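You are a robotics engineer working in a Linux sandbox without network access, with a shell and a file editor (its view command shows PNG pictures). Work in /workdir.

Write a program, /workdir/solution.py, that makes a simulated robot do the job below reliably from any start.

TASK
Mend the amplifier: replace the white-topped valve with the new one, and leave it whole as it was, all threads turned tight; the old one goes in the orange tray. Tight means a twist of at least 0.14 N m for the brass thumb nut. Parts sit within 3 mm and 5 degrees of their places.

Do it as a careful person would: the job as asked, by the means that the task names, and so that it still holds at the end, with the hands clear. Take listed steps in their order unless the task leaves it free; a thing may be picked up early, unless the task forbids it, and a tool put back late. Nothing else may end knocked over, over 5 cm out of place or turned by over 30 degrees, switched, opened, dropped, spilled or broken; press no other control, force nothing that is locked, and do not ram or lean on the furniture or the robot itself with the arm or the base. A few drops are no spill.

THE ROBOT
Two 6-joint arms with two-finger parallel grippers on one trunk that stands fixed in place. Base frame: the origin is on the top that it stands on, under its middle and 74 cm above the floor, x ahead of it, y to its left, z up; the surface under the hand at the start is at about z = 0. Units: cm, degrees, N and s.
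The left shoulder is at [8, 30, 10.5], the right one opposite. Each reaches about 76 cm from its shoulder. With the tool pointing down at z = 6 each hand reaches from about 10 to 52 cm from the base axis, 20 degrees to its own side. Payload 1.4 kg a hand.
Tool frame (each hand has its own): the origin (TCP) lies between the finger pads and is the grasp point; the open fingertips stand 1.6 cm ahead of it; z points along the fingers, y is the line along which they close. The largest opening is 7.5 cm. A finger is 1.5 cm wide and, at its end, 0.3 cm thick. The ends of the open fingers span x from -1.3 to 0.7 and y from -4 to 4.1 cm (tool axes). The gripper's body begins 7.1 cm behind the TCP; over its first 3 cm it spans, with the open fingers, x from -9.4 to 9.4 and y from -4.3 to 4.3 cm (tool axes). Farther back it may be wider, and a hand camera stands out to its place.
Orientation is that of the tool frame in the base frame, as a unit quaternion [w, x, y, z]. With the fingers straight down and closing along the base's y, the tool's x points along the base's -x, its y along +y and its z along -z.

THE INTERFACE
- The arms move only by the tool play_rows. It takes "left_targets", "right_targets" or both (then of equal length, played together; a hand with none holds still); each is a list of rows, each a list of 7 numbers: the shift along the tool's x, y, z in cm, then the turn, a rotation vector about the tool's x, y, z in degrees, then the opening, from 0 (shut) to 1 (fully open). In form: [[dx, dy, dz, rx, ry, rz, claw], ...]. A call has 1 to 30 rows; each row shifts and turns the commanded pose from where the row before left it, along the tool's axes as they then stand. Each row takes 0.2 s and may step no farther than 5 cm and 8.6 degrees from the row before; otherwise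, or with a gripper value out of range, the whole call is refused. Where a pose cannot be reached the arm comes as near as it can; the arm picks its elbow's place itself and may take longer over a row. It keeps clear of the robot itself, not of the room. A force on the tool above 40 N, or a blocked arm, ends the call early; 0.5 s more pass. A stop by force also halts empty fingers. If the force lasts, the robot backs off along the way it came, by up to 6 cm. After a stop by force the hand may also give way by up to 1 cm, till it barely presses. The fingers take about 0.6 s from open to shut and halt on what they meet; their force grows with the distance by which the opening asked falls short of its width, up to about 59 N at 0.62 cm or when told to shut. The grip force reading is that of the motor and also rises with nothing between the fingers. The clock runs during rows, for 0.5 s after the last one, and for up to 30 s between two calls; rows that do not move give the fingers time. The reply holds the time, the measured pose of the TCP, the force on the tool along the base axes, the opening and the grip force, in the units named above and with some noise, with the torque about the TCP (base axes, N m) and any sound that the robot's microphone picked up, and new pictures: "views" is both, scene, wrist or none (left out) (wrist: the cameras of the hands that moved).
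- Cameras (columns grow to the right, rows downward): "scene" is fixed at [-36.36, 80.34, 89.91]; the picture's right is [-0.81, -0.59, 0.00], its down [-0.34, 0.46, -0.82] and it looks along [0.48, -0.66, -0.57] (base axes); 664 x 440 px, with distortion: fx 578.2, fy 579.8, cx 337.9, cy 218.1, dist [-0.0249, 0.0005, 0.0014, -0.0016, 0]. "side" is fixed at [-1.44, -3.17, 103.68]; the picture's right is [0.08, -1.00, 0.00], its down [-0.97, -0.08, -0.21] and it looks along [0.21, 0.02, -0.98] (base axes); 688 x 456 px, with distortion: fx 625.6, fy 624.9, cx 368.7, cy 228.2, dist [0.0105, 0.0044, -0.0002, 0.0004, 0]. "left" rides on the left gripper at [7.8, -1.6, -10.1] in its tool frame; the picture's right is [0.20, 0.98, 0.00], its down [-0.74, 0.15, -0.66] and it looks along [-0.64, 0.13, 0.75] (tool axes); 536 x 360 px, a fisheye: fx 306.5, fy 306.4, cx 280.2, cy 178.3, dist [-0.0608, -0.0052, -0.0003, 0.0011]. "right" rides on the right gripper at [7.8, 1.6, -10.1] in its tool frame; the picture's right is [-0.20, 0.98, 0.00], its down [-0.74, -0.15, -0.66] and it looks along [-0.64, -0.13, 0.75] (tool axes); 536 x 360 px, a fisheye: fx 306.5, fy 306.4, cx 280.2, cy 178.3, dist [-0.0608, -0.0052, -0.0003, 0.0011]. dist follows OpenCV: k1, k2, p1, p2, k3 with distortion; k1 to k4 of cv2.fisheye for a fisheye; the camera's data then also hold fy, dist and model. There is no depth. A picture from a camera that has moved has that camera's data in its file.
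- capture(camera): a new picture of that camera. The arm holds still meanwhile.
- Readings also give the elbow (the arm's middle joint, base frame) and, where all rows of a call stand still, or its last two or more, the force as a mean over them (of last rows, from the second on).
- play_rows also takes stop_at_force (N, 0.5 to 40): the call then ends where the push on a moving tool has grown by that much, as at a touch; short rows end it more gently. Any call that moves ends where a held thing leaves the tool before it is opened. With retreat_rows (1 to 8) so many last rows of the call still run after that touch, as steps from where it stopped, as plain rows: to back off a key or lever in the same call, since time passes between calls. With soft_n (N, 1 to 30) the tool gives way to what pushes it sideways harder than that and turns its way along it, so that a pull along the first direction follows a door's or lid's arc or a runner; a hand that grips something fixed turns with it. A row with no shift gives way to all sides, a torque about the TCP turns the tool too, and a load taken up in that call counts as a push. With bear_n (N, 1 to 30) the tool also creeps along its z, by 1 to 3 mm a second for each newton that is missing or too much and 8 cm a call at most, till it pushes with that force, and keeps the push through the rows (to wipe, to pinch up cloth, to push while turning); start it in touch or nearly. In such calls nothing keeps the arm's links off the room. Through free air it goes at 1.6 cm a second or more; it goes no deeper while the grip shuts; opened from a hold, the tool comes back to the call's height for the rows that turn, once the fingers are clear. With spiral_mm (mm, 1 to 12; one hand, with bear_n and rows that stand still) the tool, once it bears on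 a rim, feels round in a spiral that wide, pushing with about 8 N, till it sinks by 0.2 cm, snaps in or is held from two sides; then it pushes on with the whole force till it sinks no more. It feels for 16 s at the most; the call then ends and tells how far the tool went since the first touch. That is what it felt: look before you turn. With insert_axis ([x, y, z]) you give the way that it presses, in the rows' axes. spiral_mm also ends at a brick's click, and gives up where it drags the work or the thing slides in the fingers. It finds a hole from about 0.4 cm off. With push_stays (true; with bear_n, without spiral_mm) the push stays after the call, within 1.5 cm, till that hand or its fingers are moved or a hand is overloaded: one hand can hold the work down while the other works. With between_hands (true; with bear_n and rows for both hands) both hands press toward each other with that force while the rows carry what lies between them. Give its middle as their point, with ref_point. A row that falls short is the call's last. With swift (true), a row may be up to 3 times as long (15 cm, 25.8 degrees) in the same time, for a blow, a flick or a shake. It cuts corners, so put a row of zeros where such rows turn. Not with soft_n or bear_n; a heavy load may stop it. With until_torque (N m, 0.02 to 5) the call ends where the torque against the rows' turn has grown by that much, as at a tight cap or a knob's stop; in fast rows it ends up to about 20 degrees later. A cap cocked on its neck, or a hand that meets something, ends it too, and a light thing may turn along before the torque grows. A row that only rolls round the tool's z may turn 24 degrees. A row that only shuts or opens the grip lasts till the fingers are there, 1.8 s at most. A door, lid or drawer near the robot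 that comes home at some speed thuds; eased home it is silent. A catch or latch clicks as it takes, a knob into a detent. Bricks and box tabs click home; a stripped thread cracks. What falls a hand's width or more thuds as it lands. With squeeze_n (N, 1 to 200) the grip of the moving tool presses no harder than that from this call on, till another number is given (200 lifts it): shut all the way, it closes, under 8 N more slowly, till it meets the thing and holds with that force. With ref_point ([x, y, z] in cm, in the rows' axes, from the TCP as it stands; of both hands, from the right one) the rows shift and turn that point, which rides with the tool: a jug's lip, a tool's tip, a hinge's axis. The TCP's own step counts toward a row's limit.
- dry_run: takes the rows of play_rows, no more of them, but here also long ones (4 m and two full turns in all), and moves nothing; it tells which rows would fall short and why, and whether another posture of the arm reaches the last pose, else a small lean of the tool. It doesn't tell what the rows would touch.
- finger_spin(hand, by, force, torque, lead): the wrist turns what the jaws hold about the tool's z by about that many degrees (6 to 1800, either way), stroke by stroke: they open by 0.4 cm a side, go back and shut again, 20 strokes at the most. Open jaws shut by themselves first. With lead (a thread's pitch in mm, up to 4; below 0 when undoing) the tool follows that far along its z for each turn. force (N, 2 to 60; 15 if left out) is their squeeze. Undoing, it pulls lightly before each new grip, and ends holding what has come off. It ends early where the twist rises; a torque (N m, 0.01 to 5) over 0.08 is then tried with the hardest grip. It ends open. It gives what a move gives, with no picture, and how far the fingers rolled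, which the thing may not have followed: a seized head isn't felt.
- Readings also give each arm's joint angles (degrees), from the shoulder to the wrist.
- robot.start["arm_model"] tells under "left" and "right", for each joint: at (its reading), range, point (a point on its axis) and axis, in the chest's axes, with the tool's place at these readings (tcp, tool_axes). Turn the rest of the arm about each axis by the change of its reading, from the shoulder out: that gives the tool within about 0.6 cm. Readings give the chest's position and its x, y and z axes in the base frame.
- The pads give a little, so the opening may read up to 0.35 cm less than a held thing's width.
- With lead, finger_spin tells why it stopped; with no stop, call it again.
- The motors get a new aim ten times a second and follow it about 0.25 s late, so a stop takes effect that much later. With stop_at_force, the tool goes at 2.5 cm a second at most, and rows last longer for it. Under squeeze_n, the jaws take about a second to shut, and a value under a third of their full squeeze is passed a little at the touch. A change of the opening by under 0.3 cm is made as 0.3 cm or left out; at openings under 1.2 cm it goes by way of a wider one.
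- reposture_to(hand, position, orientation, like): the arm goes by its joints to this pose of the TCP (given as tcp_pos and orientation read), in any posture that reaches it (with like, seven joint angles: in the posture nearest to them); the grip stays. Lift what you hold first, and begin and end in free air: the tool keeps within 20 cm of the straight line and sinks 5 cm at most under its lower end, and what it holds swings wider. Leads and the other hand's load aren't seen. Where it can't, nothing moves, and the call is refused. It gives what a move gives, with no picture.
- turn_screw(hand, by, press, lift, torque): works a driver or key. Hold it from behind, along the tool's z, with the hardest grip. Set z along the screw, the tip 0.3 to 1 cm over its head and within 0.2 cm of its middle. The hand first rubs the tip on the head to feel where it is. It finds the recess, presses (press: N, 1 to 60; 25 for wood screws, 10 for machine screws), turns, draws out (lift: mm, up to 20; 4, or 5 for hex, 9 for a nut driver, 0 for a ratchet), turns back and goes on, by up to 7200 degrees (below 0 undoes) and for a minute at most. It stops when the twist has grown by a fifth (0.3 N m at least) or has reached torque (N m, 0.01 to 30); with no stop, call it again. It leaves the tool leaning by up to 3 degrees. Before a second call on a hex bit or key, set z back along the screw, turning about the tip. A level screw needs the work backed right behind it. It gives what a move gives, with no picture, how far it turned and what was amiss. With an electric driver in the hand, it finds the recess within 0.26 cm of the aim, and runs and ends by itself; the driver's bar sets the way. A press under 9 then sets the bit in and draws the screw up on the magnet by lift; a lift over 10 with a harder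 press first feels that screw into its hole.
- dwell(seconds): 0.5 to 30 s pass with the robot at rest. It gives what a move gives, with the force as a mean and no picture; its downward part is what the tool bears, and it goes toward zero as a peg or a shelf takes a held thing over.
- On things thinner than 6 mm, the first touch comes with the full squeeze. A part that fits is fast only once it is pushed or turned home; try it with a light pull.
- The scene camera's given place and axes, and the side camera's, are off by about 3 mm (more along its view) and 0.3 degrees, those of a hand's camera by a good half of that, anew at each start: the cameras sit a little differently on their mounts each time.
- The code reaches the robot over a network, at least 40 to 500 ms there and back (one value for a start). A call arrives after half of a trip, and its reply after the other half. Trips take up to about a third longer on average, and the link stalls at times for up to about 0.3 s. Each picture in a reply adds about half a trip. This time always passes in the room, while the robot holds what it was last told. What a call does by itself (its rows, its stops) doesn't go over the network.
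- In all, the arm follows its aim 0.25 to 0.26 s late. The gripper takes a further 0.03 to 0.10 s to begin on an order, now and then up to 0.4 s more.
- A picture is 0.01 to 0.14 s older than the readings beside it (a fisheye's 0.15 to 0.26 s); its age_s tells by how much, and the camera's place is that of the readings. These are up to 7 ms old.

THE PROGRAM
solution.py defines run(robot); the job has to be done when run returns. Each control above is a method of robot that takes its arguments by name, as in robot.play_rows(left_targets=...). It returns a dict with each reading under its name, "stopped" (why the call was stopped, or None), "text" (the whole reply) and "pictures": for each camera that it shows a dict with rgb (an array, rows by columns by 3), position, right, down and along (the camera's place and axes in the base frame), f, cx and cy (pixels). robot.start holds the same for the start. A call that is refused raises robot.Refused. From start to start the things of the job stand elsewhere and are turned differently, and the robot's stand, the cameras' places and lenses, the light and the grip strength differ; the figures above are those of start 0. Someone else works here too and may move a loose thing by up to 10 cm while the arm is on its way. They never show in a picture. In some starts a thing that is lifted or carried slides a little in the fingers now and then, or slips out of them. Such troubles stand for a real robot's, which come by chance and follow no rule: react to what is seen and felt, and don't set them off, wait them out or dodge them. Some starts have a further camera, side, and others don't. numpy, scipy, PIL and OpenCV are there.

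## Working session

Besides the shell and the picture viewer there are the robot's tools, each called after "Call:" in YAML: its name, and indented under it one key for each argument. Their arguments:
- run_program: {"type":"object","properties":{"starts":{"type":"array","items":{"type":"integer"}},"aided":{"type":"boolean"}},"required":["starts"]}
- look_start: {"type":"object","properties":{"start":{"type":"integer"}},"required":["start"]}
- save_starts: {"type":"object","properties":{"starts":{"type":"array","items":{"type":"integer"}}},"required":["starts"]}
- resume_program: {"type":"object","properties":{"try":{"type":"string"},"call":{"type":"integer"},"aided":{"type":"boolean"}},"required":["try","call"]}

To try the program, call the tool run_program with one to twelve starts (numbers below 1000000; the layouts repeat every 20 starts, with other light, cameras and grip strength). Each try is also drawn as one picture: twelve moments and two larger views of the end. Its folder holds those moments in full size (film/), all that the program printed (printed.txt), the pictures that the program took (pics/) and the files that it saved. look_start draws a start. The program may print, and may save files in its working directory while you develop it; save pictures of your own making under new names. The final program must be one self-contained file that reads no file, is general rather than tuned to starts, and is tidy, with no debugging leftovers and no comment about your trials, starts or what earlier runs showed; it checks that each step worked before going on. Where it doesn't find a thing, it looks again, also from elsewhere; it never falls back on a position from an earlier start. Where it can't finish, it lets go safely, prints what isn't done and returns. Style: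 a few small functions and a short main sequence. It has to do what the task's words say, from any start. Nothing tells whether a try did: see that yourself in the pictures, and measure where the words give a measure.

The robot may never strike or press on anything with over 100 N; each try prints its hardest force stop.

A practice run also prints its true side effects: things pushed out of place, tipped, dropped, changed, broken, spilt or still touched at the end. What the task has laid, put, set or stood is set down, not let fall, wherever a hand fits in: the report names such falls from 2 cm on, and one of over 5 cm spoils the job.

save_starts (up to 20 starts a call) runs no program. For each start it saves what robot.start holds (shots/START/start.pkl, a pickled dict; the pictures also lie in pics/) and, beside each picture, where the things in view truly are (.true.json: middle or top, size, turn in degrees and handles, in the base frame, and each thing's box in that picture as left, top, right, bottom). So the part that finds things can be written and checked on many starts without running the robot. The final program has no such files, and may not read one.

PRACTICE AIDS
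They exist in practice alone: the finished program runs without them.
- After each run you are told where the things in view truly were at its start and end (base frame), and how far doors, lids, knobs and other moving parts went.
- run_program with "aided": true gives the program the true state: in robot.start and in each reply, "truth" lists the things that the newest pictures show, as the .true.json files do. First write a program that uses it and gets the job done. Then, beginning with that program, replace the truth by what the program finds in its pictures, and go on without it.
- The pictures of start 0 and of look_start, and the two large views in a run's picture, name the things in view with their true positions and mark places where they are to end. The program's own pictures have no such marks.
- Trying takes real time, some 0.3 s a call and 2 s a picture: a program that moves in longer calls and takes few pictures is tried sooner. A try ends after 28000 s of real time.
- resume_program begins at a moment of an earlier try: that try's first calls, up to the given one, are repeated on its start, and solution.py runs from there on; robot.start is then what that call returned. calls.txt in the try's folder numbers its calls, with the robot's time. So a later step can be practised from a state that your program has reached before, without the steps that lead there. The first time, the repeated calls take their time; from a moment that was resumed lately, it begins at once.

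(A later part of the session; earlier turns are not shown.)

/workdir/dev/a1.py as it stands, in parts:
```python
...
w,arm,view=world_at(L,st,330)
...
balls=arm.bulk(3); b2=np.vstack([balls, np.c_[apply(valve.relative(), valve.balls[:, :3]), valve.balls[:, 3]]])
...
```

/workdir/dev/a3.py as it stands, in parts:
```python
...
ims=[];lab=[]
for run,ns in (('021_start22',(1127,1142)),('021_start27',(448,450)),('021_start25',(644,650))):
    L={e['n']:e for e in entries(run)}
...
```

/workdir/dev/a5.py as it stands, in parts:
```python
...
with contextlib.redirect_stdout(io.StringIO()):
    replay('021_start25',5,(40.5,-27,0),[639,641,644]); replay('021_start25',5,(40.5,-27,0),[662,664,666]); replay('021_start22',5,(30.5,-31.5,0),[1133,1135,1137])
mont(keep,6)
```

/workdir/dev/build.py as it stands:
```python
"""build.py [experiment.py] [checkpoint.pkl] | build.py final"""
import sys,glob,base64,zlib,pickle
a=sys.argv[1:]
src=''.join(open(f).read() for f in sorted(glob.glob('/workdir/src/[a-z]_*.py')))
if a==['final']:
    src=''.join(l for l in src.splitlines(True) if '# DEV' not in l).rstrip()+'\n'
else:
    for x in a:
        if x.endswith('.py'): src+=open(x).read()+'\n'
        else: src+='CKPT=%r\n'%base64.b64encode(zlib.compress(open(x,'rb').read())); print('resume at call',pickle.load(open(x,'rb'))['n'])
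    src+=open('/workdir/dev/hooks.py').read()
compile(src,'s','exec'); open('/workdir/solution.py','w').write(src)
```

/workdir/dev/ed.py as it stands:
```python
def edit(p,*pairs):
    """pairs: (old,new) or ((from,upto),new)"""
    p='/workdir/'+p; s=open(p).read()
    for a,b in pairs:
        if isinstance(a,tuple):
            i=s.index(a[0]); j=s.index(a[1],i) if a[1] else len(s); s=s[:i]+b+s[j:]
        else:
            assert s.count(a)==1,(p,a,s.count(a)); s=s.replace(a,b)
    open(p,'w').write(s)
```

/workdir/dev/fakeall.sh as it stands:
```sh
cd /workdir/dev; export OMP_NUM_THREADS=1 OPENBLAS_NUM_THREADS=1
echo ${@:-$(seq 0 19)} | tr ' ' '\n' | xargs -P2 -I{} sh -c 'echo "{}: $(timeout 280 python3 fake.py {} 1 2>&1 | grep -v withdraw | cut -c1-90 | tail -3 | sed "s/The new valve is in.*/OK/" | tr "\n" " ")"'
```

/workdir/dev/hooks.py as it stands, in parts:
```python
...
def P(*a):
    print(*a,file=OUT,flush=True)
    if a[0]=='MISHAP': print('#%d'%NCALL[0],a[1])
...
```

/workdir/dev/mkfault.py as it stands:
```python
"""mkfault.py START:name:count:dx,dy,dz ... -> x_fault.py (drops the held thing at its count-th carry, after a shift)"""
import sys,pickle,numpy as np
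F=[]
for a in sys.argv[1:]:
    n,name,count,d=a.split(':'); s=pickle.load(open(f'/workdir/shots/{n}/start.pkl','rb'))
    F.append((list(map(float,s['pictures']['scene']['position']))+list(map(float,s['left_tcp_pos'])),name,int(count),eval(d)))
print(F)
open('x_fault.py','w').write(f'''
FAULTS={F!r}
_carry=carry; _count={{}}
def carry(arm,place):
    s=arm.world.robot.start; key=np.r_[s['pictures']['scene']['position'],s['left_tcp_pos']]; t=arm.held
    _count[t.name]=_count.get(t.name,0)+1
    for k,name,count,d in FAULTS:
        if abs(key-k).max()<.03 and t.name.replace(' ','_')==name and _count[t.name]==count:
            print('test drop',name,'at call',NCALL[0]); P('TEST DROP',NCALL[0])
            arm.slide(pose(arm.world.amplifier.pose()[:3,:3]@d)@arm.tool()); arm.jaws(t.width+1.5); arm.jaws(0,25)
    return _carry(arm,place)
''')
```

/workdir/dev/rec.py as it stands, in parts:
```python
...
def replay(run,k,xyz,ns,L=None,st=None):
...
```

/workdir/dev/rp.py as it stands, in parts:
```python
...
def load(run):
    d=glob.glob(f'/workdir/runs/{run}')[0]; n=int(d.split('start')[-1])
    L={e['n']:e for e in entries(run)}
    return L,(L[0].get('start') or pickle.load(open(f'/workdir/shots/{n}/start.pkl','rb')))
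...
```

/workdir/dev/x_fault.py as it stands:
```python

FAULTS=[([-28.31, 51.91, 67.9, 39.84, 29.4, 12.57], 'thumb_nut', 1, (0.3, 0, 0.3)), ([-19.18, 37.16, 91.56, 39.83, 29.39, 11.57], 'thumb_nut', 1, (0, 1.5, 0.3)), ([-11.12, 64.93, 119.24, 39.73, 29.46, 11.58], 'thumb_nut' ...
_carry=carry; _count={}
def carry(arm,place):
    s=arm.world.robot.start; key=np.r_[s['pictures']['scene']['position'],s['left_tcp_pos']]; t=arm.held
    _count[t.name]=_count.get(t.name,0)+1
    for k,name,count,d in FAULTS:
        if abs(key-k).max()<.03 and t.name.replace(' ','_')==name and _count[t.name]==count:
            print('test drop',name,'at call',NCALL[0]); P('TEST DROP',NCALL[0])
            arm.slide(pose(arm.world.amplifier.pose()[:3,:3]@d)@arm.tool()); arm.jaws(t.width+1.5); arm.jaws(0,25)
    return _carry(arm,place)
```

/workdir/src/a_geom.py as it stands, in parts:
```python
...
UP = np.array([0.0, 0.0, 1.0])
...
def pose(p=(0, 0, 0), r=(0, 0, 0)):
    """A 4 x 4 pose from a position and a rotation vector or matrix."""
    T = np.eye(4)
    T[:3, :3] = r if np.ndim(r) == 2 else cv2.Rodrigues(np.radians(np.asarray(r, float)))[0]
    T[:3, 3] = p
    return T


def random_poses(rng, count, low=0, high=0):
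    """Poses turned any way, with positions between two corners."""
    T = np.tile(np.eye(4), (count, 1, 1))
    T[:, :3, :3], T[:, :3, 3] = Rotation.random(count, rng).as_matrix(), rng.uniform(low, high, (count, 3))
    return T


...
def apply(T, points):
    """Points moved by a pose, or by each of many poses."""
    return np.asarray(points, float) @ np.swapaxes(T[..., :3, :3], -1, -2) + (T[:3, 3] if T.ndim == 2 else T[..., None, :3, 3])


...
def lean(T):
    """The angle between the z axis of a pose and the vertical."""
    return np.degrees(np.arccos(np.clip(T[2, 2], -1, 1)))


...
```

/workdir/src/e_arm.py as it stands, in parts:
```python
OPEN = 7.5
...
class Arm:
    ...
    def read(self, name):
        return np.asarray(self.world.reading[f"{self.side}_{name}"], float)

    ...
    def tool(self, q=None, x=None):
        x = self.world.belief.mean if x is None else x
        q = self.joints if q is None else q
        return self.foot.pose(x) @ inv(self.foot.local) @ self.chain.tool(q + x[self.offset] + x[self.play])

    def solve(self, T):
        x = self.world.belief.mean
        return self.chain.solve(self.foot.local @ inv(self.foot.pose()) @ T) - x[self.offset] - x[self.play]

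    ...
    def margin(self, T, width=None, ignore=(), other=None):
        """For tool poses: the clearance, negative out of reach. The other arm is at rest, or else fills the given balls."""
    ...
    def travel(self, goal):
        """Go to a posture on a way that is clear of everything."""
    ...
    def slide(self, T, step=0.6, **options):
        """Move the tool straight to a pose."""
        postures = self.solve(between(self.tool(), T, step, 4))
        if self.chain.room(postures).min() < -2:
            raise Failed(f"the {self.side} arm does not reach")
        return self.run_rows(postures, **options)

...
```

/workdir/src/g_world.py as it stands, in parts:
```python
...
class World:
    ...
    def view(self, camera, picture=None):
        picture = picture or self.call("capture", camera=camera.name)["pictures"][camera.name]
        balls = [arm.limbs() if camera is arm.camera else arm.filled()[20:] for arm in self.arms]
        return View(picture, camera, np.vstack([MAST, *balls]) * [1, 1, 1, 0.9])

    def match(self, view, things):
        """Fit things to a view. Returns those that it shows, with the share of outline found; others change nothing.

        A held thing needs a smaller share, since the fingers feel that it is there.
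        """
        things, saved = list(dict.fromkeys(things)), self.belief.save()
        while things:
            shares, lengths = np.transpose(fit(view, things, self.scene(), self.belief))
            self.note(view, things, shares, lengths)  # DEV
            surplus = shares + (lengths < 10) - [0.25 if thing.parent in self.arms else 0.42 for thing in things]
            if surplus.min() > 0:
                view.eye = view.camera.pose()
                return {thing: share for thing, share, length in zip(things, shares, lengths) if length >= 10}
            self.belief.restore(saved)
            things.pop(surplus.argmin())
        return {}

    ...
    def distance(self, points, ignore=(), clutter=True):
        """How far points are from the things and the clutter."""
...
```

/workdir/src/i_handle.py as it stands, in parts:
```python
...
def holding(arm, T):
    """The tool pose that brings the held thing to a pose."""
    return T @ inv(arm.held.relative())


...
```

```bash
cd /workdir/dev; grep "candidates guard" ../runs/021_start22/log.txt | tail -1; cat > a7.py <<'E'
from rec import *
import re
L,st=load('021_start22')
c=eval([l for l in open('/workdir/runs/021_start22/log.txt') if 'candidates guard' in l][-1][16:])[0][1:]
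replay('021_start22',3,c,[1173,1190,1207,1212],L,st)
L,st=load('021_start27')
t=open('/workdir/runs/021_start27/log.txt').read()
c=eval([l for l in t.split('\n') if 'candidates guard' in l][-1][16:])[0][1:]
ns=[int(x) for x in re.findall(r'recognise guard .*\n  #(\d+)',t)][-3:]
replay('021_start27',3,c,ns+[550],L,st)
E
python3 a7.py | sed 's/  */ /g' | cut -c1-150
```

```text
candidates guard [(0.83, 30.5, -25.5, 20), (0.83, 30.5, -25.0, 200), (0.69, 51.0, 42.5, 0), (0.66, 45.0, -14.5, 270)]
recognise guard [ 0.64 0.89 -0.24 -0.24 -0.23 -0.24 -0.23 -0.24 0.82 0.81 0.82 0.82 0.84 0.83] [ 30.49 -25.03 0. ] lean 180
recognise guard [ 0.65 0.9 -0.24 -0.24 -0.24 -0.24 -0.24 -0.24 0.83 0.83 0.83 0.83 0.83 0.83] [ 30.51 -25.06 0. ] lean 180
recognise guard [ 0.66 0.9 -0.24 -0.24 -0.24 -0.24 -0.24 -0.24 0.84 0.84 0.84 0.83 0.84 0.84] [ 30.55 -25.06 0. ] lean 180
recognise guard [ 0.55 0.87 -0.31 -0.31 -0.31 -0.31 -0.31 -0.31 0.81 0.81 0.81 0.82 0.81 0.81] [ 30.55 -25.05 0. ] lean 180
 match [0.88] [236.]
True 48 s (array([ 30.55, -25.04, 0.7 ]), 'lean 180')
recognise guard [ 0.54 0.7 0.62 0.62 0.73 0.73 0.57 0.73 -0.28 -0.32 0.67 0.71 -0.68 0.34] [ 28.02 -29.98 3.01] lean 23
recognise guard [ 0.54 0.63 0.74 0.74 0.74 0.74 0.74 0.74 -0.21 -0.23 0.66 0.69 -0.64 0.42] [ 28.03 -29.92 3.01] lean 23
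recognise guard [ 0.5 0.57 0.74 0.74 0.74 0.74 0.74 0.74 -0.35 -0.33 0.5 0.58 0.41 0.37] [ 28.04 -29.89 3.03] lean 23
recognise guard [ 0.42 0.51 0.8 0.8 0.8 0.8 0.8 0.8 -0.32 -0.37 0.27 0.39 0.35 0.52] [ 28.09 -29.87 3.04] lean 23
 match [0.99] [574.]
True 49 s (array([ 28.18, -30.07, 2.44]), 'lean 23')
```

```bash
cd /workdir/dev; python3 - <<'E'
from ed import edit
edit('src/g_world.py',
(('    def match(self, view, things):','        things, saved = list'),'''    def needed(self, thing):
        """The share of its outline that a thing has to show: less if the fingers feel it, more for the guard's rows of like holes."""
        return 0.25 if thing.parent in self.arms else 0.72 if thing is self.guard and not thing.parent else 0.42

    def match(self, view, things):
        """Fit things to a view. Returns those that it shows, with the share of outline found; others change nothing."""
'''),
("[0.25 if thing.parent in self.arms else 0.42 for thing in things]","[self.needed(thing) for thing in things]"))
s=open('mkfault.py').read()
s=s.replace("""            arm.slide(pose(arm.world.amplifier.pose()[:3,:3]@d)@arm.tool()); arm.jaws""","""            if d=='flip':
                w=arm.world; T=random_poses(w.rng,60000,(15,-35,2),(45,35,12)); T=T[T[:,2,2]<-.6]
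                pts=apply(T,t.balls[:,:3]); T=T[(w.distance(pts*[1,1,0]+UP,[t]).min(1)>4)&(pts[...,2].min(1)>2.2)]
                T=T[arm.margin(holding(arm,T),OPEN,[t])>1.5]; k=np.argmin(T[:,2,2]*8+T[:,2,3]); P('flip',len(T),T[k,:3,3],lean(T[k]))
                arm.travel(arm.solve(holding(arm,T[k])))
            else: arm.slide(pose(arm.world.amplifier.pose()[:3,:3]@d)@arm.tool())
            arm.jaws""").replace("eval(d)","d if d=='flip' else eval(d)")
open('mkfault.py','w').write(s)
E
sed -n '/def needed/,/return {}/p' ../src/g_world.py; python3 build.py; bash fakeall.sh 3 9; python3 mkfault.py 20:thumb_nut:1:0.3,0,0.3 34:new_valve:1:0,0,0 35:guard:2:flip 37:thumb_nut:3:flip 38:guard:1:flip 39:thumb_nut:2:-2,0,0.3 28:valve:1:0,0,0 >/dev/null; python3 build.py x_fault.py
```

```text
    def needed(self, thing):
        """The share of its outline that a thing has to show: less if the fingers feel it, more for the guard's rows of like holes."""
        return 0.25 if thing.parent in self.arms else 0.72 if thing is self.guard and not thing.parent else 0.42

    def match(self, view, things):
        """Fit things to a view. Returns those that it shows, with the share of outline found; others change nothing."""
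        things, saved = list(dict.fromkeys(things)), self.belief.save()
        while things:
            shares, lengths = np.transpose(fit(view, things, self.scene(), self.belief))
            self.note(view, things, shares, lengths)  # DEV
            surplus = shares + (lengths < 10) - [self.needed(thing) for thing in things]
            if surplus.min() > 0:
                view.eye = view.camera.pose()
                return {thing: share for thing, share, length in zip(things, shares, lengths) if length >= 10}
            self.belief.restore(saved)
            things.pop(surplus.argmin())
        return {}
3: OK cpu 20 s, memory 266 MB  sim 547 cpu 19 calls 361 
9: OK cpu 21 s, memory 268 MB  sim 559 cpu 21 calls 361 
```

Call:
run_program:
  starts: [20,34,35,37,38,39,28,41,42,44,46,52]
  aided: true

```text
start 20: the program ran to its end; ended at 1817 s after 887 calls; force stops 0; side effects: none; picture: runs/023_start20/film.png
truly, at the start (base frame, cm): valve amplifier middle [23.2, -0.9, 8.0], turned -94.0 degrees; valve guard middle [20.0, -0.7, 14.1], turned -94.0 degrees; valve middle [20.4, 4.3, 8.8], turned -94.0 degrees; valve middle [19.4, -23.1, 1.5], turned -98.0 degrees; valve middle [19.6, -5.7, 8.8], turned -94.0 degrees; brass thumb nut middle [20.7, 9.0, 15.5], turned -94.0 degrees; brass thumb nut middle [19.2, -10.3, 15.5], turned -94.0 degrees; white-topped valve middle [20.0, -0.7, 8.8], turned -94.0 degrees; orange tray top [32.7, 20.0, 0.4], turned -90.0 degrees; microphone grille middle [32.7, 37.0, 2.4], turned -90.0 degrees; valve holder middle [31.7, -22.0, 1.7], turned 90.0 degrees; orange tray middle [32.7, 20.0, 1.4], turned -90.0 degrees; blue microphone sleeve middle [32.7, 45.0, 3.3], turned -90.0 degrees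; orange rubber damper middle [24.7, 38.0, 0.4], turned -90.0 degrees; yellow foam liner middle [24.7, 45.0, 1.5], turned -90.0 degrees; microphone capsule middle [17.7, 38.0, 1.1], turned -90.0 degrees
truly, at the end (base frame, cm): valve amplifier middle [23.2, -0.9, 8.0], turned -94.0 degrees; valve guard middle [19.9, -0.8, 14.1], turned -95.0 degrees; valve middle [20.4, 4.3, 8.8], turned -94.0 degrees; valve middle [20.0, -0.7, 8.8], turned -95.0 degrees; valve middle [19.6, -5.7, 8.8], turned -94.0 degrees; brass thumb nut middle [20.7, 9.0, 15.5], turned 166.0 degrees; brass thumb nut middle [19.2, -10.3, 15.5], turned -46.0 degrees; white-topped valve middle [33.3, 20.0, 1.9], turned 127.0 degrees; orange tray top [32.8, 20.0, 0.4], turned -90.0 degrees; valve holder middle [31.7, -22.0, 1.7], turned 90.0 degrees; orange tray middle [32.8, 20.0, 1.4], turned -90.0 degrees; microphone grille middle [32.7, 37.0, 2.4], turned -90.0 degrees; orange rubber damper middle [24.7, 38.0, 0.4], turned -90.0 degrees; blue microphone sleeve middle [32.7, 45.0, 3.3], turned -90.0 degrees; microphone capsule middle [17.7, 38.0, 1.1], turned -90.0 degrees; valve amplifier volume knob middle [14.8, -9.1, 2.7], turned to 0.0 degrees (shut -135.0, open 135.0)
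truly, parts that move: valve amplifier volume knob turns from -135 (shut) to 135 (open) degrees: 0 at the start, 0 to 0 on the way, 0 at the end
test drop thumb_nut at call 147
#150 the thumb nut slipped out of the fingers
The new valve is in, the guard is on, both nuts are tight and the old valve lies in the tray.

start 34: the program ran to its end; ended at 1728 s after 711 calls; force stops 0; side effects: none; picture: runs/023_start34/film.png
truly, at the start (base frame, cm): valve amplifier middle [22.8, 5.2, 8.0], turned -95.0 degrees; valve guard middle [19.6, 5.5, 14.1], turned -95.0 degrees; valve middle [20.1, 10.5, 8.8], turned -95.0 degrees; valve middle [34.7, -11.1, 1.5], turned -150.0 degrees; valve middle [19.1, 0.6, 8.8], turned -95.0 degrees; brass thumb nut middle [20.5, 15.2, 15.5], turned -95.0 degrees; brass thumb nut middle [18.7, -4.1, 15.5], turned -95.0 degrees; white-topped valve middle [19.6, 5.5, 8.8], turned -95.0 degrees; orange tray top [25.5, 23.1, 0.4], turned 93.0 degrees; microphone grille middle [32.7, 42.0, 2.4], turned -90.0 degrees; valve holder middle [31.7, -17.0, 1.7], turned 90.0 degrees; orange tray middle [25.5, 23.1, 1.4], turned 93.0 degrees; orange rubber damper middle [24.7, 43.0, 0.4], turned -90.0 degrees; blue microphone sleeve middle [32.7, 50.0, 3.3], turned -90.0 degrees; yellow foam liner middle [24.7, 50.0, 1.5], turned -90.0 degrees; microphone capsule middle [17.7, 43.0, 1.1], turned -90.0 degrees
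truly, at the end (base frame, cm): valve amplifier middle [22.8, 5.2, 8.0], turned -95.0 degrees; valve guard middle [25.6, -25.9, 0.7], turned 159.0 degrees; valve middle [20.1, 10.5, 8.8], turned -95.0 degrees; valve middle [63.5, -28.5, 1.5], turned 0.0 degrees; valve middle [19.1, 0.6, 8.8], turned -95.0 degrees; brass thumb nut middle [26.3, 33.6, 0.8], turned 76.0 degrees; brass thumb nut middle [23.7, -18.3, 0.8], turned -144.0 degrees; white-topped valve middle [26.2, 23.2, 1.9], turned -122.0 degrees; orange tray top [25.5, 23.1, 0.4], turned 92.0 degrees; valve holder middle [31.4, -16.5, 1.7], turned 90.0 degrees; orange tray middle [25.5, 23.1, 1.4], turned 92.0 degrees; microphone grille middle [32.7, 42.0, 2.4], turned -90.0 degrees; amplifier leaflet middle [51.5, -0.3, 13.3], turned -92.0 degrees; orange rubber damper middle [24.7, 43.0, 0.4], turned -90.0 degrees; valve amplifier volume knob middle [14.2, -2.8, 2.7], turned to -0.0 degrees (shut -135.0, open 135.0); microphone capsule middle [17.7, 43.0, 1.1], turned -90.0 degrees
truly, parts that move: valve amplifier volume knob turns from -135 (shut) to 135 (open) degrees: 0 at the start, 0 to 0 on the way, -0 at the end
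test drop new_valve at call 379
#382 the new valve slipped out of the fingers
#451 the new valve is nowhere to be seen
#507 the new valve is nowhere to be seen
#576 the new valve is nowhere to be seen
#642 the new valve is nowhere to be seen
#707 the new valve is nowhere to be seen
The amplifier is not mended; stopped at plug in: the new valve is nowhere to be seen.

start 35: the program ran to its end; ended at 794 s after 405 calls; force stops 0; side effects: va guard is still touched; picture: runs/023_start35/film.png
truly, at the start (base frame, cm): valve amplifier middle [19.6, 1.4, 8.0], turned -76.0 degrees; valve guard middle [16.5, 0.7, 14.1], turned -76.0 degrees; valve middle [15.4, 5.5, 8.8], turned -76.0 degrees; valve middle [21.2, -21.7, 1.5], turned 118.0 degrees; valve middle [17.7, -4.2, 8.8], turned -76.0 degrees; brass thumb nut middle [14.3, 10.1, 15.5], turned -76.0 degrees; brass thumb nut middle [18.8, -8.7, 15.5], turned -76.0 degrees; white-topped valve middle [16.5, 0.7, 8.8], turned -76.0 degrees; orange tray top [35.3, 8.8, 0.4], turned 175.0 degrees; microphone grille middle [32.7, 37.0, 2.4], turned -90.0 degrees; valve holder middle [31.7, -22.0, 1.7], turned 90.0 degrees; blue microphone sleeve middle [32.7, 45.0, 3.3], turned -90.0 degrees; orange rubber damper middle [24.7, 38.0, 0.4], turned -90.0 degrees; yellow foam liner middle [24.7, 45.0, 1.5], turned -90.0 degrees; orange tray middle [35.3, 8.8, 1.4], turned 175.0 degrees; microphone capsule middle [17.7, 38.0, 1.1], turned -90.0 degrees
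truly, at the end (base frame, cm): valve amplifier middle [19.6, 1.4, 8.0], turned -76.0 degrees; valve guard middle [24.4, 25.3, 3.6], turned 27.0 degrees; valve middle [15.4, 5.5, 8.8], turned -76.0 degrees; valve middle [16.5, 0.7, 8.8], turned -76.0 degrees; valve middle [17.7, -4.2, 8.8], turned -76.0 degrees; brass thumb nut middle [33.1, 22.3, 0.8], turned -118.0 degrees; brass thumb nut middle [25.2, -31.5, 0.8], turned -180.0 degrees; white-topped valve middle [34.6, 8.5, 1.9], turned -4.0 degrees; orange tray top [35.3, 8.8, 0.4], turned 175.0 degrees; orange rubber damper middle [24.7, 38.0, 0.4], turned -90.0 degrees; microphone capsule middle [17.7, 38.0, 1.1], turned -90.0 degrees; microphone grille middle [32.7, 37.0, 2.4], turned -90.0 degrees; yellow foam liner middle [24.7, 45.0, 1.5], turned -90.0 degrees; orange tray middle [35.3, 8.8, 1.4], turned 175.0 degrees; stand stem middle [17.7, 45.0, 2.4], turned -90.0 degrees; blue microphone sleeve middle [32.7, 45.0, 3.3], turned -90.0 degrees
truly, parts that move: valve amplifier volume knob turns from -135 (shut) to 135 (open) degrees: 0 at the start, 0 to 0 on the way, 0 at the end
test drop guard at call 405
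    return _wrapfunc(a, 'argmin', axis=axis, out=out, **kwds)
    return bound(*args, **kwds)
ValueError: attempt to get argmin of an empty sequence

start 37: the program ran to its end; ended at 929 s after 497 calls; force stops 0; side effects: va nut0 is still touched; picture: runs/023_start37/film.png
truly, at the start (base frame, cm): valve amplifier middle [27.7, -1.1, 8.0], turned -96.0 degrees; valve guard middle [24.5, -0.7, 14.1], turned -96.0 degrees; valve middle [25.0, 4.3, 8.8], turned -96.0 degrees; valve middle [42.7, -1.8, 1.5], turned -23.0 degrees; valve middle [23.9, -5.7, 8.8], turned -96.0 degrees; brass thumb nut middle [25.5, 8.9, 15.5], turned -96.0 degrees; brass thumb nut middle [23.4, -10.4, 15.5], turned -96.0 degrees; white-topped valve middle [24.5, -0.7, 8.8], turned -96.0 degrees; orange tray top [44.0, 20.0, 0.4], turned 177.0 degrees; orange tray middle [44.0, 20.0, 1.4], turned 177.0 degrees; microphone grille middle [42.7, 47.0, 2.4], turned -90.0 degrees; valve holder middle [41.7, -12.0, 1.7], turned 90.0 degrees; orange rubber damper middle [34.7, 48.0, 0.4], turned -90.0 degrees; microphone capsule middle [27.7, 48.0, 1.1], turned -90.0 degrees; green circuit board middle [29.0, -52.0, 2.9], turned -90.0 degrees; blue microphone sleeve middle [42.7, 55.0, 3.3], turned -90.0 degrees
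truly, at the end (base frame, cm): valve amplifier middle [27.7, -1.1, 8.0], turned -96.0 degrees; valve guard middle [24.5, -0.7, 14.1], turned -96.0 degrees; valve middle [25.0, 4.3, 8.8], turned -96.0 degrees; valve middle [24.5, -0.7, 8.8], turned -97.0 degrees; valve middle [23.9, -5.7, 8.8], turned -96.0 degrees; brass thumb nut middle [32.4, 31.5, 2.4], turned 29.0 degrees; brass thumb nut middle [26.2, -23.2, 0.8], turned 14.0 degrees; white-topped valve middle [43.8, 20.2, 1.9], turned -68.0 degrees; orange tray top [44.0, 20.0, 0.4], turned 177.0 degrees; orange tray middle [44.0, 20.0, 1.4], turned 177.0 degrees; orange rubber damper middle [34.7, 48.0, 0.4], turned -90.0 degrees; microphone capsule middle [27.7, 48.0, 1.1], turned -90.0 degrees; microphone grille middle [42.7, 47.0, 2.4], turned -90.0 degrees; yellow foam liner middle [34.7, 55.0, 1.5], turned -90.0 degrees; stand stem middle [27.7, 55.0, 2.4], turned -90.0 degrees; blue microphone sleeve middle [42.7, 55.0, 3.3], turned -90.0 degrees
truly, parts that move: valve amplifier volume knob turns from -135 (shut) to 135 (open) degrees: 0 at the start, 0 to 0 on the way, 0 at the end
test drop thumb_nut at call 497
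    return _wrapfunc(a, 'argmin', axis=axis, out=out, **kwds)
    return bound(*args, **kwds)
ValueError: attempt to get argmin of an empty sequence

start 38: the program ran to its end; ended at 579 s after 267 calls; force stops 0; side effects: va guard is still touched; picture: runs/023_start38/film.png
truly, at the start (base frame, cm): valve amplifier middle [26.6, 0.5, 8.0], turned -63.0 degrees; valve guard middle [23.8, -1.0, 14.1], turned -63.0 degrees; valve middle [21.5, 3.5, 8.8], turned -63.0 degrees; valve middle [44.7, -1.7, 1.5], turned -40.0 degrees; valve middle [26.1, -5.4, 8.8], turned -63.0 degrees; brass thumb nut middle [19.4, 7.7, 15.5], turned -63.0 degrees; brass thumb nut middle [28.2, -9.6, 15.5], turned -63.0 degrees; white-topped valve middle [23.8, -1.0, 8.8], turned -63.0 degrees; orange tray top [42.7, 20.0, 0.4], turned -90.0 degrees; microphone grille middle [42.7, 37.0, 2.4], turned -90.0 degrees; valve holder middle [41.7, -22.0, 1.7], turned 90.0 degrees; orange tray middle [42.7, 20.0, 1.4], turned -90.0 degrees; orange rubber damper middle [34.7, 38.0, 0.4], turned -90.0 degrees; blue microphone sleeve middle [42.7, 45.0, 3.3], turned -90.0 degrees; microphone capsule middle [27.7, 38.0, 1.1], turned -90.0 degrees; yellow foam liner middle [34.7, 45.0, 1.5], turned -90.0 degrees
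truly, at the end (base frame, cm): valve amplifier middle [26.6, 0.5, 8.0], turned -63.0 degrees; valve guard middle [23.7, -1.1, 17.4], turned -63.0 degrees; valve middle [21.5, 3.5, 8.8], turned -63.0 degrees; valve middle [44.7, -1.7, 1.5], turned -40.0 degrees; valve middle [26.0, -5.4, 8.8], turned -63.0 degrees; brass thumb nut middle [23.0, 20.0, 0.8], turned 5.0 degrees; brass thumb nut middle [25.9, -23.5, 0.8], turned 63.0 degrees; white-topped valve middle [23.8, -1.0, 8.8], turned -63.0 degrees; orange tray top [42.7, 20.0, 0.4], turned -90.0 degrees; valve amplifier volume knob middle [23.7, -10.9, 2.7], turned to -0.0 degrees (shut -135.0, open 135.0); valve holder middle [41.7, -22.0, 1.7], turned 90.0 degrees; orange tray middle [42.7, 20.0, 1.4], turned -90.0 degrees; amplifier leaflet middle [60.4, 1.1, 13.3], turned -89.0 degrees; microphone capsule middle [27.7, 38.0, 1.1], turned -90.0 degrees; microphone grille middle [42.7, 37.0, 2.4], turned -90.0 degrees; orange rubber damper middle [34.7, 38.0, 0.4], turned -90.0 degrees
truly, parts that move: valve amplifier volume knob turns from -135 (shut) to 135 (open) degrees: 0 at the start, 0 to 0 on the way, -0 at the end
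test drop guard at call 267
    return _wrapfunc(a, 'argmin', axis=axis, out=out, **kwds)
    return bound(*args, **kwds)
ValueError: attempt to get argmin of an empty sequence

start 39: the program ran to its end; ended at 1605 s after 928 calls; force stops 0; side effects: none; picture: runs/023_start39/film.png
truly, at the start (base frame, cm): valve amplifier middle [22.3, -7.5, 8.0], turned -129.0 degrees; valve guard middle [19.8, -5.5, 14.1], turned -129.0 degrees; valve middle [22.9, -1.6, 8.8], turned -129.0 degrees; valve middle [40.1, -10.6, 1.5], turned -134.0 degrees; valve middle [16.6, -9.3, 8.8], turned -129.0 degrees; brass thumb nut middle [25.9, 2.1, 15.5], turned -129.0 degrees; brass thumb nut middle [13.7, -13.0, 15.5], turned -129.0 degrees; white-topped valve middle [19.8, -5.5, 8.8], turned -129.0 degrees; orange tray top [37.7, 15.0, 0.4], turned -90.0 degrees; microphone grille middle [37.7, 32.0, 2.4], turned -90.0 degrees; valve holder middle [36.7, -27.0, 1.7], turned 90.0 degrees; blue microphone sleeve middle [37.7, 40.0, 3.3], turned -90.0 degrees; orange rubber damper middle [29.7, 33.0, 0.4], turned -90.0 degrees; yellow foam liner middle [29.7, 40.0, 1.5], turned -90.0 degrees; orange tray middle [37.7, 15.0, 1.4], turned -90.0 degrees; microphone capsule middle [22.7, 33.0, 1.1], turned -90.0 degrees
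truly, at the end (base frame, cm): valve amplifier middle [22.3, -7.5, 8.0], turned -129.0 degrees; valve guard middle [19.8, -5.5, 14.1], turned -129.0 degrees; valve middle [22.9, -1.6, 8.8], turned -129.0 degrees; valve middle [19.8, -5.5, 8.8], turned -129.0 degrees; valve middle [16.6, -9.3, 8.8], turned -129.0 degrees; brass thumb nut middle [25.9, 2.1, 15.5], turned 70.0 degrees; brass thumb nut middle [13.7, -13.0, 15.5], turned -102.0 degrees; white-topped valve middle [37.4, 14.9, 1.9], turned -60.0 degrees; orange tray top [37.7, 15.0, 0.4], turned -90.0 degrees; valve holder middle [36.7, -27.0, 1.7], turned 90.0 degrees; microphone grille middle [37.7, 32.0, 2.4], turned -90.0 degrees; microphone capsule middle [22.7, 33.0, 1.1], turned -90.0 degrees; orange rubber damper middle [29.7, 33.0, 0.4], turned -90.0 degrees; orange tray middle [37.7, 15.0, 1.4], turned -90.0 degrees; blue microphone sleeve middle [37.7, 40.0, 3.3], turned -90.0 degrees; yellow foam liner middle [29.7, 40.0, 1.5], turned -90.0 degrees
truly, parts that move: valve amplifier volume knob turns from -135 (shut) to 135 (open) degrees: 0 at the start, 0 to 0 on the way, 0 at the end
test drop thumb_nut at call 339
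#342 the thumb nut slipped out of the fingers
The new valve is in, the guard is on, both nuts are tight and the old valve lies in the tray.

start 28: the program ran to its end; ended at 1409 s after 815 calls; force stops 0; side effects: none; picture: runs/023_start28/film.png
truly, at the start (base frame, cm): valve amplifier middle [15.3, -2.4, 8.0], turned -85.0 degrees; valve guard middle [12.2, -2.7, 14.1], turned -85.0 degrees; valve middle [11.7, 2.3, 8.8], turned -85.0 degrees; valve middle [24.1, -28.4, 1.5], turned 39.0 degrees; valve middle [12.6, -7.6, 8.8], turned -85.0 degrees; brass thumb nut middle [11.3, 7.0, 15.5], turned -85.0 degrees; brass thumb nut middle [13.0, -12.3, 15.5], turned -85.0 degrees; white-topped valve middle [12.2, -2.7, 8.8], turned -85.0 degrees; orange tray top [32.3, -0.2, 0.4], turned 23.0 degrees; microphone grille middle [32.7, 37.0, 2.4], turned -90.0 degrees; valve holder middle [31.7, -22.0, 1.7], turned 90.0 degrees; blue microphone sleeve middle [32.7, 45.0, 3.3], turned -90.0 degrees; orange rubber damper middle [24.7, 38.0, 0.4], turned -90.0 degrees; yellow foam liner middle [24.7, 45.0, 1.5], turned -90.0 degrees; amplifier leaflet middle [51.8, -8.2, 13.3], turned -89.0 degrees; stand stem middle [17.7, 45.0, 2.4], turned -90.0 degrees
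truly, at the end (base frame, cm): valve amplifier middle [15.3, -2.4, 8.0], turned -85.0 degrees; valve guard middle [12.1, -2.7, 14.1], turned -85.0 degrees; valve middle [11.7, 2.3, 8.8], turned -85.0 degrees; valve middle [12.2, -2.7, 8.8], turned -85.0 degrees; valve middle [12.6, -7.6, 8.8], turned -85.0 degrees; brass thumb nut middle [11.3, 7.0, 15.5], turned -141.0 degrees; brass thumb nut middle [13.0, -12.3, 15.5], turned -47.0 degrees; white-topped valve middle [34.4, 0.5, 1.9], turned 18.0 degrees; orange tray top [32.3, -0.2, 0.4], turned 23.0 degrees; valve holder middle [31.7, -22.0, 1.7], turned 90.0 degrees; microphone grille middle [32.7, 37.0, 2.4], turned -90.0 degrees; amplifier leaflet middle [51.8, -8.2, 13.3], turned -89.0 degrees; orange rubber damper middle [24.7, 38.0, 0.4], turned -90.0 degrees; blue microphone sleeve middle [32.7, 45.0, 3.3], turned -90.0 degrees; microphone capsule middle [17.7, 38.0, 1.1], turned -90.0 degrees; valve amplifier volume knob middle [8.4, -11.8, 2.7], turned to 0.0 degrees (shut -135.0, open 135.0)
truly, parts that move: valve amplifier volume knob turns from -135 (shut) to 135 (open) degrees: 0 at the start, 0 to 0 on the way, 0 at the end
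test drop valve at call 342
#345 the valve slipped out of the fingers
The new valve is in, the guard is on, both nuts are tight and the old valve lies in the tray.

start 41: the program ran to its end; ended at 1395 s after 862 calls; force stops 0; side effects: none; picture: runs/023_start41/film.png
truly, at the start (base frame, cm): valve amplifier middle [22.0, 4.4, 8.0], turned -64.0 degrees; valve guard middle [19.1, 3.0, 14.1], turned -64.0 degrees; valve middle [16.9, 7.4, 8.8], turned -64.0 degrees; valve middle [19.9, -16.8, 1.5], turned -17.0 degrees; valve middle [21.3, -1.5, 8.8], turned -64.0 degrees; brass thumb nut middle [14.8, 11.6, 15.5], turned -64.0 degrees; brass thumb nut middle [23.4, -5.7, 15.5], turned -64.0 degrees; white-topped valve middle [19.1, 3.0, 8.8], turned -64.0 degrees; orange tray top [37.7, 25.0, 0.4], turned -90.0 degrees; orange tray middle [37.7, 25.0, 1.4], turned -90.0 degrees; microphone grille middle [37.7, 42.0, 2.4], turned -90.0 degrees; valve holder middle [36.7, -17.0, 1.7], turned 90.0 degrees; orange rubber damper middle [29.7, 43.0, 0.4], turned -90.0 degrees; blue microphone sleeve middle [37.7, 50.0, 3.3], turned -90.0 degrees; amplifier leaflet middle [56.7, 12.5, 13.3], turned -93.0 degrees; microphone capsule middle [22.7, 43.0, 1.1], turned -90.0 degrees
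truly, at the end (base frame, cm): valve amplifier middle [22.0, 4.4, 8.0], turned -64.0 degrees; valve guard middle [19.0, 2.9, 14.1], turned -64.0 degrees; valve middle [16.9, 7.4, 8.8], turned -64.0 degrees; valve middle [19.1, 3.0, 8.8], turned -64.0 degrees; valve middle [21.3, -1.5, 8.8], turned -64.0 degrees; brass thumb nut middle [14.8, 11.6, 15.5], turned -116.0 degrees; brass thumb nut middle [23.4, -5.7, 15.5], turned 45.0 degrees; white-topped valve middle [37.5, 25.8, 1.9], turned -63.0 degrees; orange tray top [37.7, 25.0, 0.4], turned -90.0 degrees; valve holder middle [36.7, -17.0, 1.7], turned 90.0 degrees; orange tray middle [37.7, 25.0, 1.4], turned -90.0 degrees; valve amplifier volume knob middle [18.9, -6.9, 2.7], turned to 0.0 degrees (shut -135.0, open 135.0); microphone grille middle [37.7, 42.0, 2.4], turned -90.0 degrees; microphone capsule middle [22.7, 43.0, 1.1], turned -90.0 degrees; orange rubber damper middle [29.7, 43.0, 0.4], turned -90.0 degrees; amplifier leaflet middle [56.7, 12.5, 13.3], turned -93.0 degrees
truly, parts that move: valve amplifier volume knob turns from -135 (shut) to 135 (open) degrees: 0 at the start, 0 to 0 on the way, 0 at the end
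The new valve is in, the guard is on, both nuts are tight and the old valve lies in the tray.

start 42: the program ran to its end; ended at 2108 s after 1322 calls; force stops 0; side effects: none; picture: runs/023_start42/film.png
truly, at the start (base frame, cm): valve amplifier middle [17.2, -5.6, 8.0], turned -83.0 degrees; valve guard middle [14.1, -6.0, 14.1], turned -83.0 degrees; valve middle [13.4, -1.1, 8.8], turned -83.0 degrees; valve middle [36.3, -20.0, 1.5], turned -23.0 degrees; valve middle [14.7, -11.0, 8.8], turned -83.0 degrees; brass thumb nut middle [12.9, 3.6, 15.5], turned -83.0 degrees; brass thumb nut middle [15.2, -15.7, 15.5], turned -83.0 degrees; white-topped valve middle [14.1, -6.0, 8.8], turned -83.0 degrees; orange tray top [30.6, 15.8, 0.4], turned -148.0 degrees; microphone grille middle [32.7, 42.0, 2.4], turned -90.0 degrees; valve holder middle [31.7, -17.0, 1.7], turned 90.0 degrees; orange tray middle [30.6, 15.8, 1.4], turned -148.0 degrees; orange rubber damper middle [24.7, 43.0, 0.4], turned -90.0 degrees; blue microphone sleeve middle [32.7, 50.0, 3.3], turned -90.0 degrees; yellow foam liner middle [24.7, 50.0, 1.5], turned -90.0 degrees; microphone capsule middle [17.7, 43.0, 1.1], turned -90.0 degrees
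truly, at the end (base frame, cm): valve amplifier middle [17.2, -5.6, 8.0], turned -83.0 degrees; valve guard middle [14.0, -6.1, 14.1], turned -83.0 degrees; valve middle [13.4, -1.1, 8.8], turned -83.0 degrees; valve middle [14.0, -6.0, 8.8], turned -83.0 degrees; valve middle [14.6, -11.0, 8.8], turned -83.0 degrees; brass thumb nut middle [12.9, 3.6, 15.5], turned -43.0 degrees; brass thumb nut middle [15.2, -15.7, 15.5], turned -65.0 degrees; white-topped valve middle [31.0, 17.4, 1.9], turned -171.0 degrees; orange tray top [30.6, 15.8, 0.4], turned -148.0 degrees; valve holder middle [31.7, -17.0, 1.7], turned 90.0 degrees; orange tray middle [30.6, 15.8, 1.4], turned -148.0 degrees; microphone grille middle [32.7, 42.0, 2.4], turned -90.0 degrees; valve amplifier volume knob middle [10.6, -15.3, 2.7], turned to -0.0 degrees (shut -135.0, open 135.0); amplifier leaflet middle [53.0, -3.8, 13.3], turned -90.0 degrees; orange rubber damper middle [24.7, 43.0, 0.4], turned -90.0 degrees; microphone capsule middle [17.7, 43.0, 1.1], turned -90.0 degrees
truly, parts that move: valve amplifier volume knob turns from -135 (shut) to 135 (open) degrees: 0 at the start, 0 to 0 on the way, -0 at the end
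#665 no way to bring the new valve to its place
#722 no way to bring the new valve to its place
The new valve is in, the guard is on, both nuts are tight and the old valve lies in the tray.

start 44: the program ran to its end; ended at 2123 s after 1273 calls; force stops 0; side effects: none; picture: runs/023_start44/film.png
truly, at the start (base frame, cm): valve amplifier middle [17.7, -6.2, 8.0], turned -83.0 degrees; valve guard middle [14.6, -6.6, 14.1], turned -83.0 degrees; valve middle [14.0, -1.6, 8.8], turned -83.0 degrees; valve middle [17.7, 20.8, 1.5], turned 31.0 degrees; valve middle [15.1, -11.6, 8.8], turned -83.0 degrees; brass thumb nut middle [13.5, 3.0, 15.5], turned -83.0 degrees; brass thumb nut middle [15.7, -16.2, 15.5], turned -83.0 degrees; white-topped valve middle [14.6, -6.6, 8.8], turned -83.0 degrees; orange tray top [30.8, 24.1, 0.4], turned -84.0 degrees; orange tray middle [30.8, 24.1, 1.4], turned -84.0 degrees; microphone grille middle [32.7, 47.0, 2.4], turned -90.0 degrees; valve holder middle [31.7, -12.0, 1.7], turned 90.0 degrees; amplifier leaflet middle [51.5, 10.8, 13.3], turned -94.0 degrees; orange rubber damper middle [24.7, 48.0, 0.4], turned -90.0 degrees; blue microphone sleeve middle [32.7, 55.0, 3.3], turned -90.0 degrees; microphone capsule middle [17.7, 48.0, 1.1], turned -90.0 degrees
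truly, at the end (base frame, cm): valve amplifier middle [17.7, -6.2, 8.0], turned -84.0 degrees; valve guard middle [14.5, -6.6, 14.1], turned -84.0 degrees; valve middle [14.0, -1.6, 8.8], turned -84.0 degrees; valve middle [14.5, -6.6, 8.8], turned -84.0 degrees; valve middle [15.1, -11.6, 8.8], turned -84.0 degrees; brass thumb nut middle [13.5, 3.0, 15.5], turned -69.0 degrees; brass thumb nut middle [15.6, -16.2, 15.5], turned -100.0 degrees; white-topped valve middle [32.1, 22.1, 1.9], turned 104.0 degrees; orange tray top [30.8, 24.0, 0.4], turned -84.0 degrees; valve holder middle [31.7, -12.0, 1.7], turned 90.0 degrees; orange tray middle [30.8, 24.0, 1.4], turned -84.0 degrees; amplifier leaflet middle [51.5, 10.8, 13.3], turned -94.0 degrees; valve amplifier volume knob middle [11.0, -15.9, 2.7], turned to 0.0 degrees (shut -135.0, open 135.0); microphone grille middle [32.7, 47.0, 2.4], turned -90.0 degrees; orange rubber damper middle [24.7, 48.0, 0.4], turned -90.0 degrees; green circuit board middle [19.0, -52.0, 2.9], turned -90.0 degrees
truly, parts that move: valve amplifier volume knob turns from -135 (shut) to 135 (open) degrees: 0 at the start, 0 to 0 on the way, 0 at the end
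#728 the right arm was stopped on its way
#999 the thumb nut is not where it was
The new valve is in, the guard is on, both nuts are tight and the old valve lies in the tray.

start 46: the program ran to its end; ended at 1279 s after 704 calls; force stops 0; side effects: none; picture: runs/023_start46/film.png
truly, at the start (base frame, cm): valve amplifier middle [17.9, 3.6, 8.0], turned -85.0 degrees; valve guard middle [14.8, 3.4, 14.1], turned -85.0 degrees; valve middle [14.4, 8.4, 8.8], turned -85.0 degrees; valve middle [31.2, 3.3, 1.5], turned 176.0 degrees; valve middle [15.2, -1.6, 8.8], turned -85.0 degrees; brass thumb nut middle [14.0, 13.1, 15.5], turned -85.0 degrees; brass thumb nut middle [15.5, -6.3, 15.5], turned -85.0 degrees; white-topped valve middle [14.8, 3.4, 8.8], turned -85.0 degrees; orange tray top [27.7, 25.0, 0.4], turned -90.0 degrees; orange tray middle [27.7, 25.0, 1.4], turned -90.0 degrees; microphone grille middle [27.7, 42.0, 2.4], turned -90.0 degrees; valve holder middle [26.7, -17.0, 1.7], turned 90.0 degrees; blue microphone sleeve middle [27.7, 50.0, 3.3], turned -90.0 degrees; orange rubber damper middle [19.7, 43.0, 0.4], turned -90.0 degrees; amplifier leaflet middle [47.8, -0.9, 13.3], turned -88.0 degrees; yellow foam liner middle [19.7, 50.0, 1.5], turned -90.0 degrees
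truly, at the end (base frame, cm): valve amplifier middle [17.9, 3.6, 8.0], turned -85.0 degrees; valve guard middle [14.7, 3.3, 14.1], turned -86.0 degrees; valve middle [14.4, 8.4, 8.8], turned -85.0 degrees; valve middle [14.8, 3.4, 8.8], turned -85.0 degrees; valve middle [15.2, -1.6, 8.8], turned -85.0 degrees; brass thumb nut middle [14.0, 13.1, 15.5], turned -33.0 degrees; brass thumb nut middle [15.5, -6.3, 15.5], turned 53.0 degrees; white-topped valve middle [27.9, 25.4, 1.9], turned -69.0 degrees; orange tray top [27.7, 25.0, 0.4], turned -90.0 degrees; orange tray middle [27.7, 25.0, 1.4], turned -90.0 degrees; valve holder middle [26.7, -17.0, 1.7], turned 90.0 degrees; microphone grille middle [27.7, 42.0, 2.4], turned -90.0 degrees; amplifier leaflet middle [47.8, -0.9, 13.3], turned -88.0 degrees; orange rubber damper middle [19.7, 43.0, 0.4], turned -90.0 degrees; blue microphone sleeve middle [27.7, 50.0, 3.3], turned -90.0 degrees; valve amplifier volume knob middle [10.9, -5.7, 2.7], turned to 0.0 degrees (shut -135.0, open 135.0)
truly, parts that move: valve amplifier volume knob turns from -135 (shut) to 135 (open) degrees: 0 at the start, 0 to 0 on the way, 0 at the end
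The new valve is in, the guard is on, both nuts are tight and the old valve lies in the tray.

start 52: the program ran to its end; ended at 1806 s after 1118 calls; force stops 0; side effects: none; picture: runs/023_start52/film.png
truly, at the start (base frame, cm): valve amplifier middle [22.6, 8.1, 8.0], turned -67.0 degrees; valve guard middle [19.6, 6.9, 14.1], turned -67.0 degrees; valve middle [17.7, 11.4, 8.8], turned -67.0 degrees; valve middle [44.9, -11.5, 1.5], turned 148.0 degrees; valve middle [21.6, 2.3, 8.8], turned -67.0 degrees; brass thumb nut middle [15.8, 15.8, 15.5], turned -67.0 degrees; brass thumb nut middle [23.5, -2.1, 15.5], turned -67.0 degrees; white-topped valve middle [19.6, 6.9, 8.8], turned -67.0 degrees; orange tray top [32.7, 30.0, 0.4], turned -90.0 degrees; orange tray middle [32.7, 30.0, 1.4], turned -90.0 degrees; amplifier leaflet middle [51.8, 17.6, 13.3], turned -88.0 degrees; microphone grille middle [32.7, 47.0, 2.4], turned -90.0 degrees; valve holder middle [31.7, -12.0, 1.7], turned 90.0 degrees; orange rubber damper middle [24.7, 48.0, 0.4], turned -90.0 degrees; blue microphone sleeve middle [32.7, 55.0, 3.3], turned -90.0 degrees; microphone capsule middle [17.7, 48.0, 1.1], turned -90.0 degrees
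truly, at the end (base frame, cm): valve amplifier middle [22.6, 8.1, 8.0], turned -67.0 degrees; valve guard middle [19.6, 6.8, 14.1], turned -67.0 degrees; valve middle [17.6, 11.4, 8.8], turned -67.0 degrees; valve middle [19.6, 6.9, 8.8], turned -67.0 degrees; valve middle [21.6, 2.3, 8.8], turned -67.0 degrees; brass thumb nut middle [15.8, 15.8, 15.5], turned -142.0 degrees; brass thumb nut middle [23.5, -2.1, 15.5], turned 38.0 degrees; white-topped valve middle [32.7, 30.1, 1.9], turned 123.0 degrees; orange tray top [32.7, 30.0, 0.4], turned -90.0 degrees; valve holder middle [31.7, -12.0, 1.7], turned 90.0 degrees; amplifier leaflet middle [51.8, 17.6, 13.3], turned -88.0 degrees; orange tray middle [32.7, 30.0, 1.4], turned -90.0 degrees; microphone grille middle [32.7, 47.0, 2.4], turned -90.0 degrees; orange rubber damper middle [24.7, 48.0, 0.4], turned -90.0 degrees; microphone capsule middle [17.7, 48.0, 1.1], turned -90.0 degrees
truly, parts that move: valve amplifier volume knob turns from -135 (shut) to 135 (open) degrees: 0 at the start, 0 to 0 on the way, 0 at the end
#543 the thumb nut slipped out of the fingers
#808 the thumb nut slipped out of the fingers
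#899 the thumb nut slipped out of the fingers
The new valve is in, the guard is on, both nuts are tight and the old valve lies in the tray.
```

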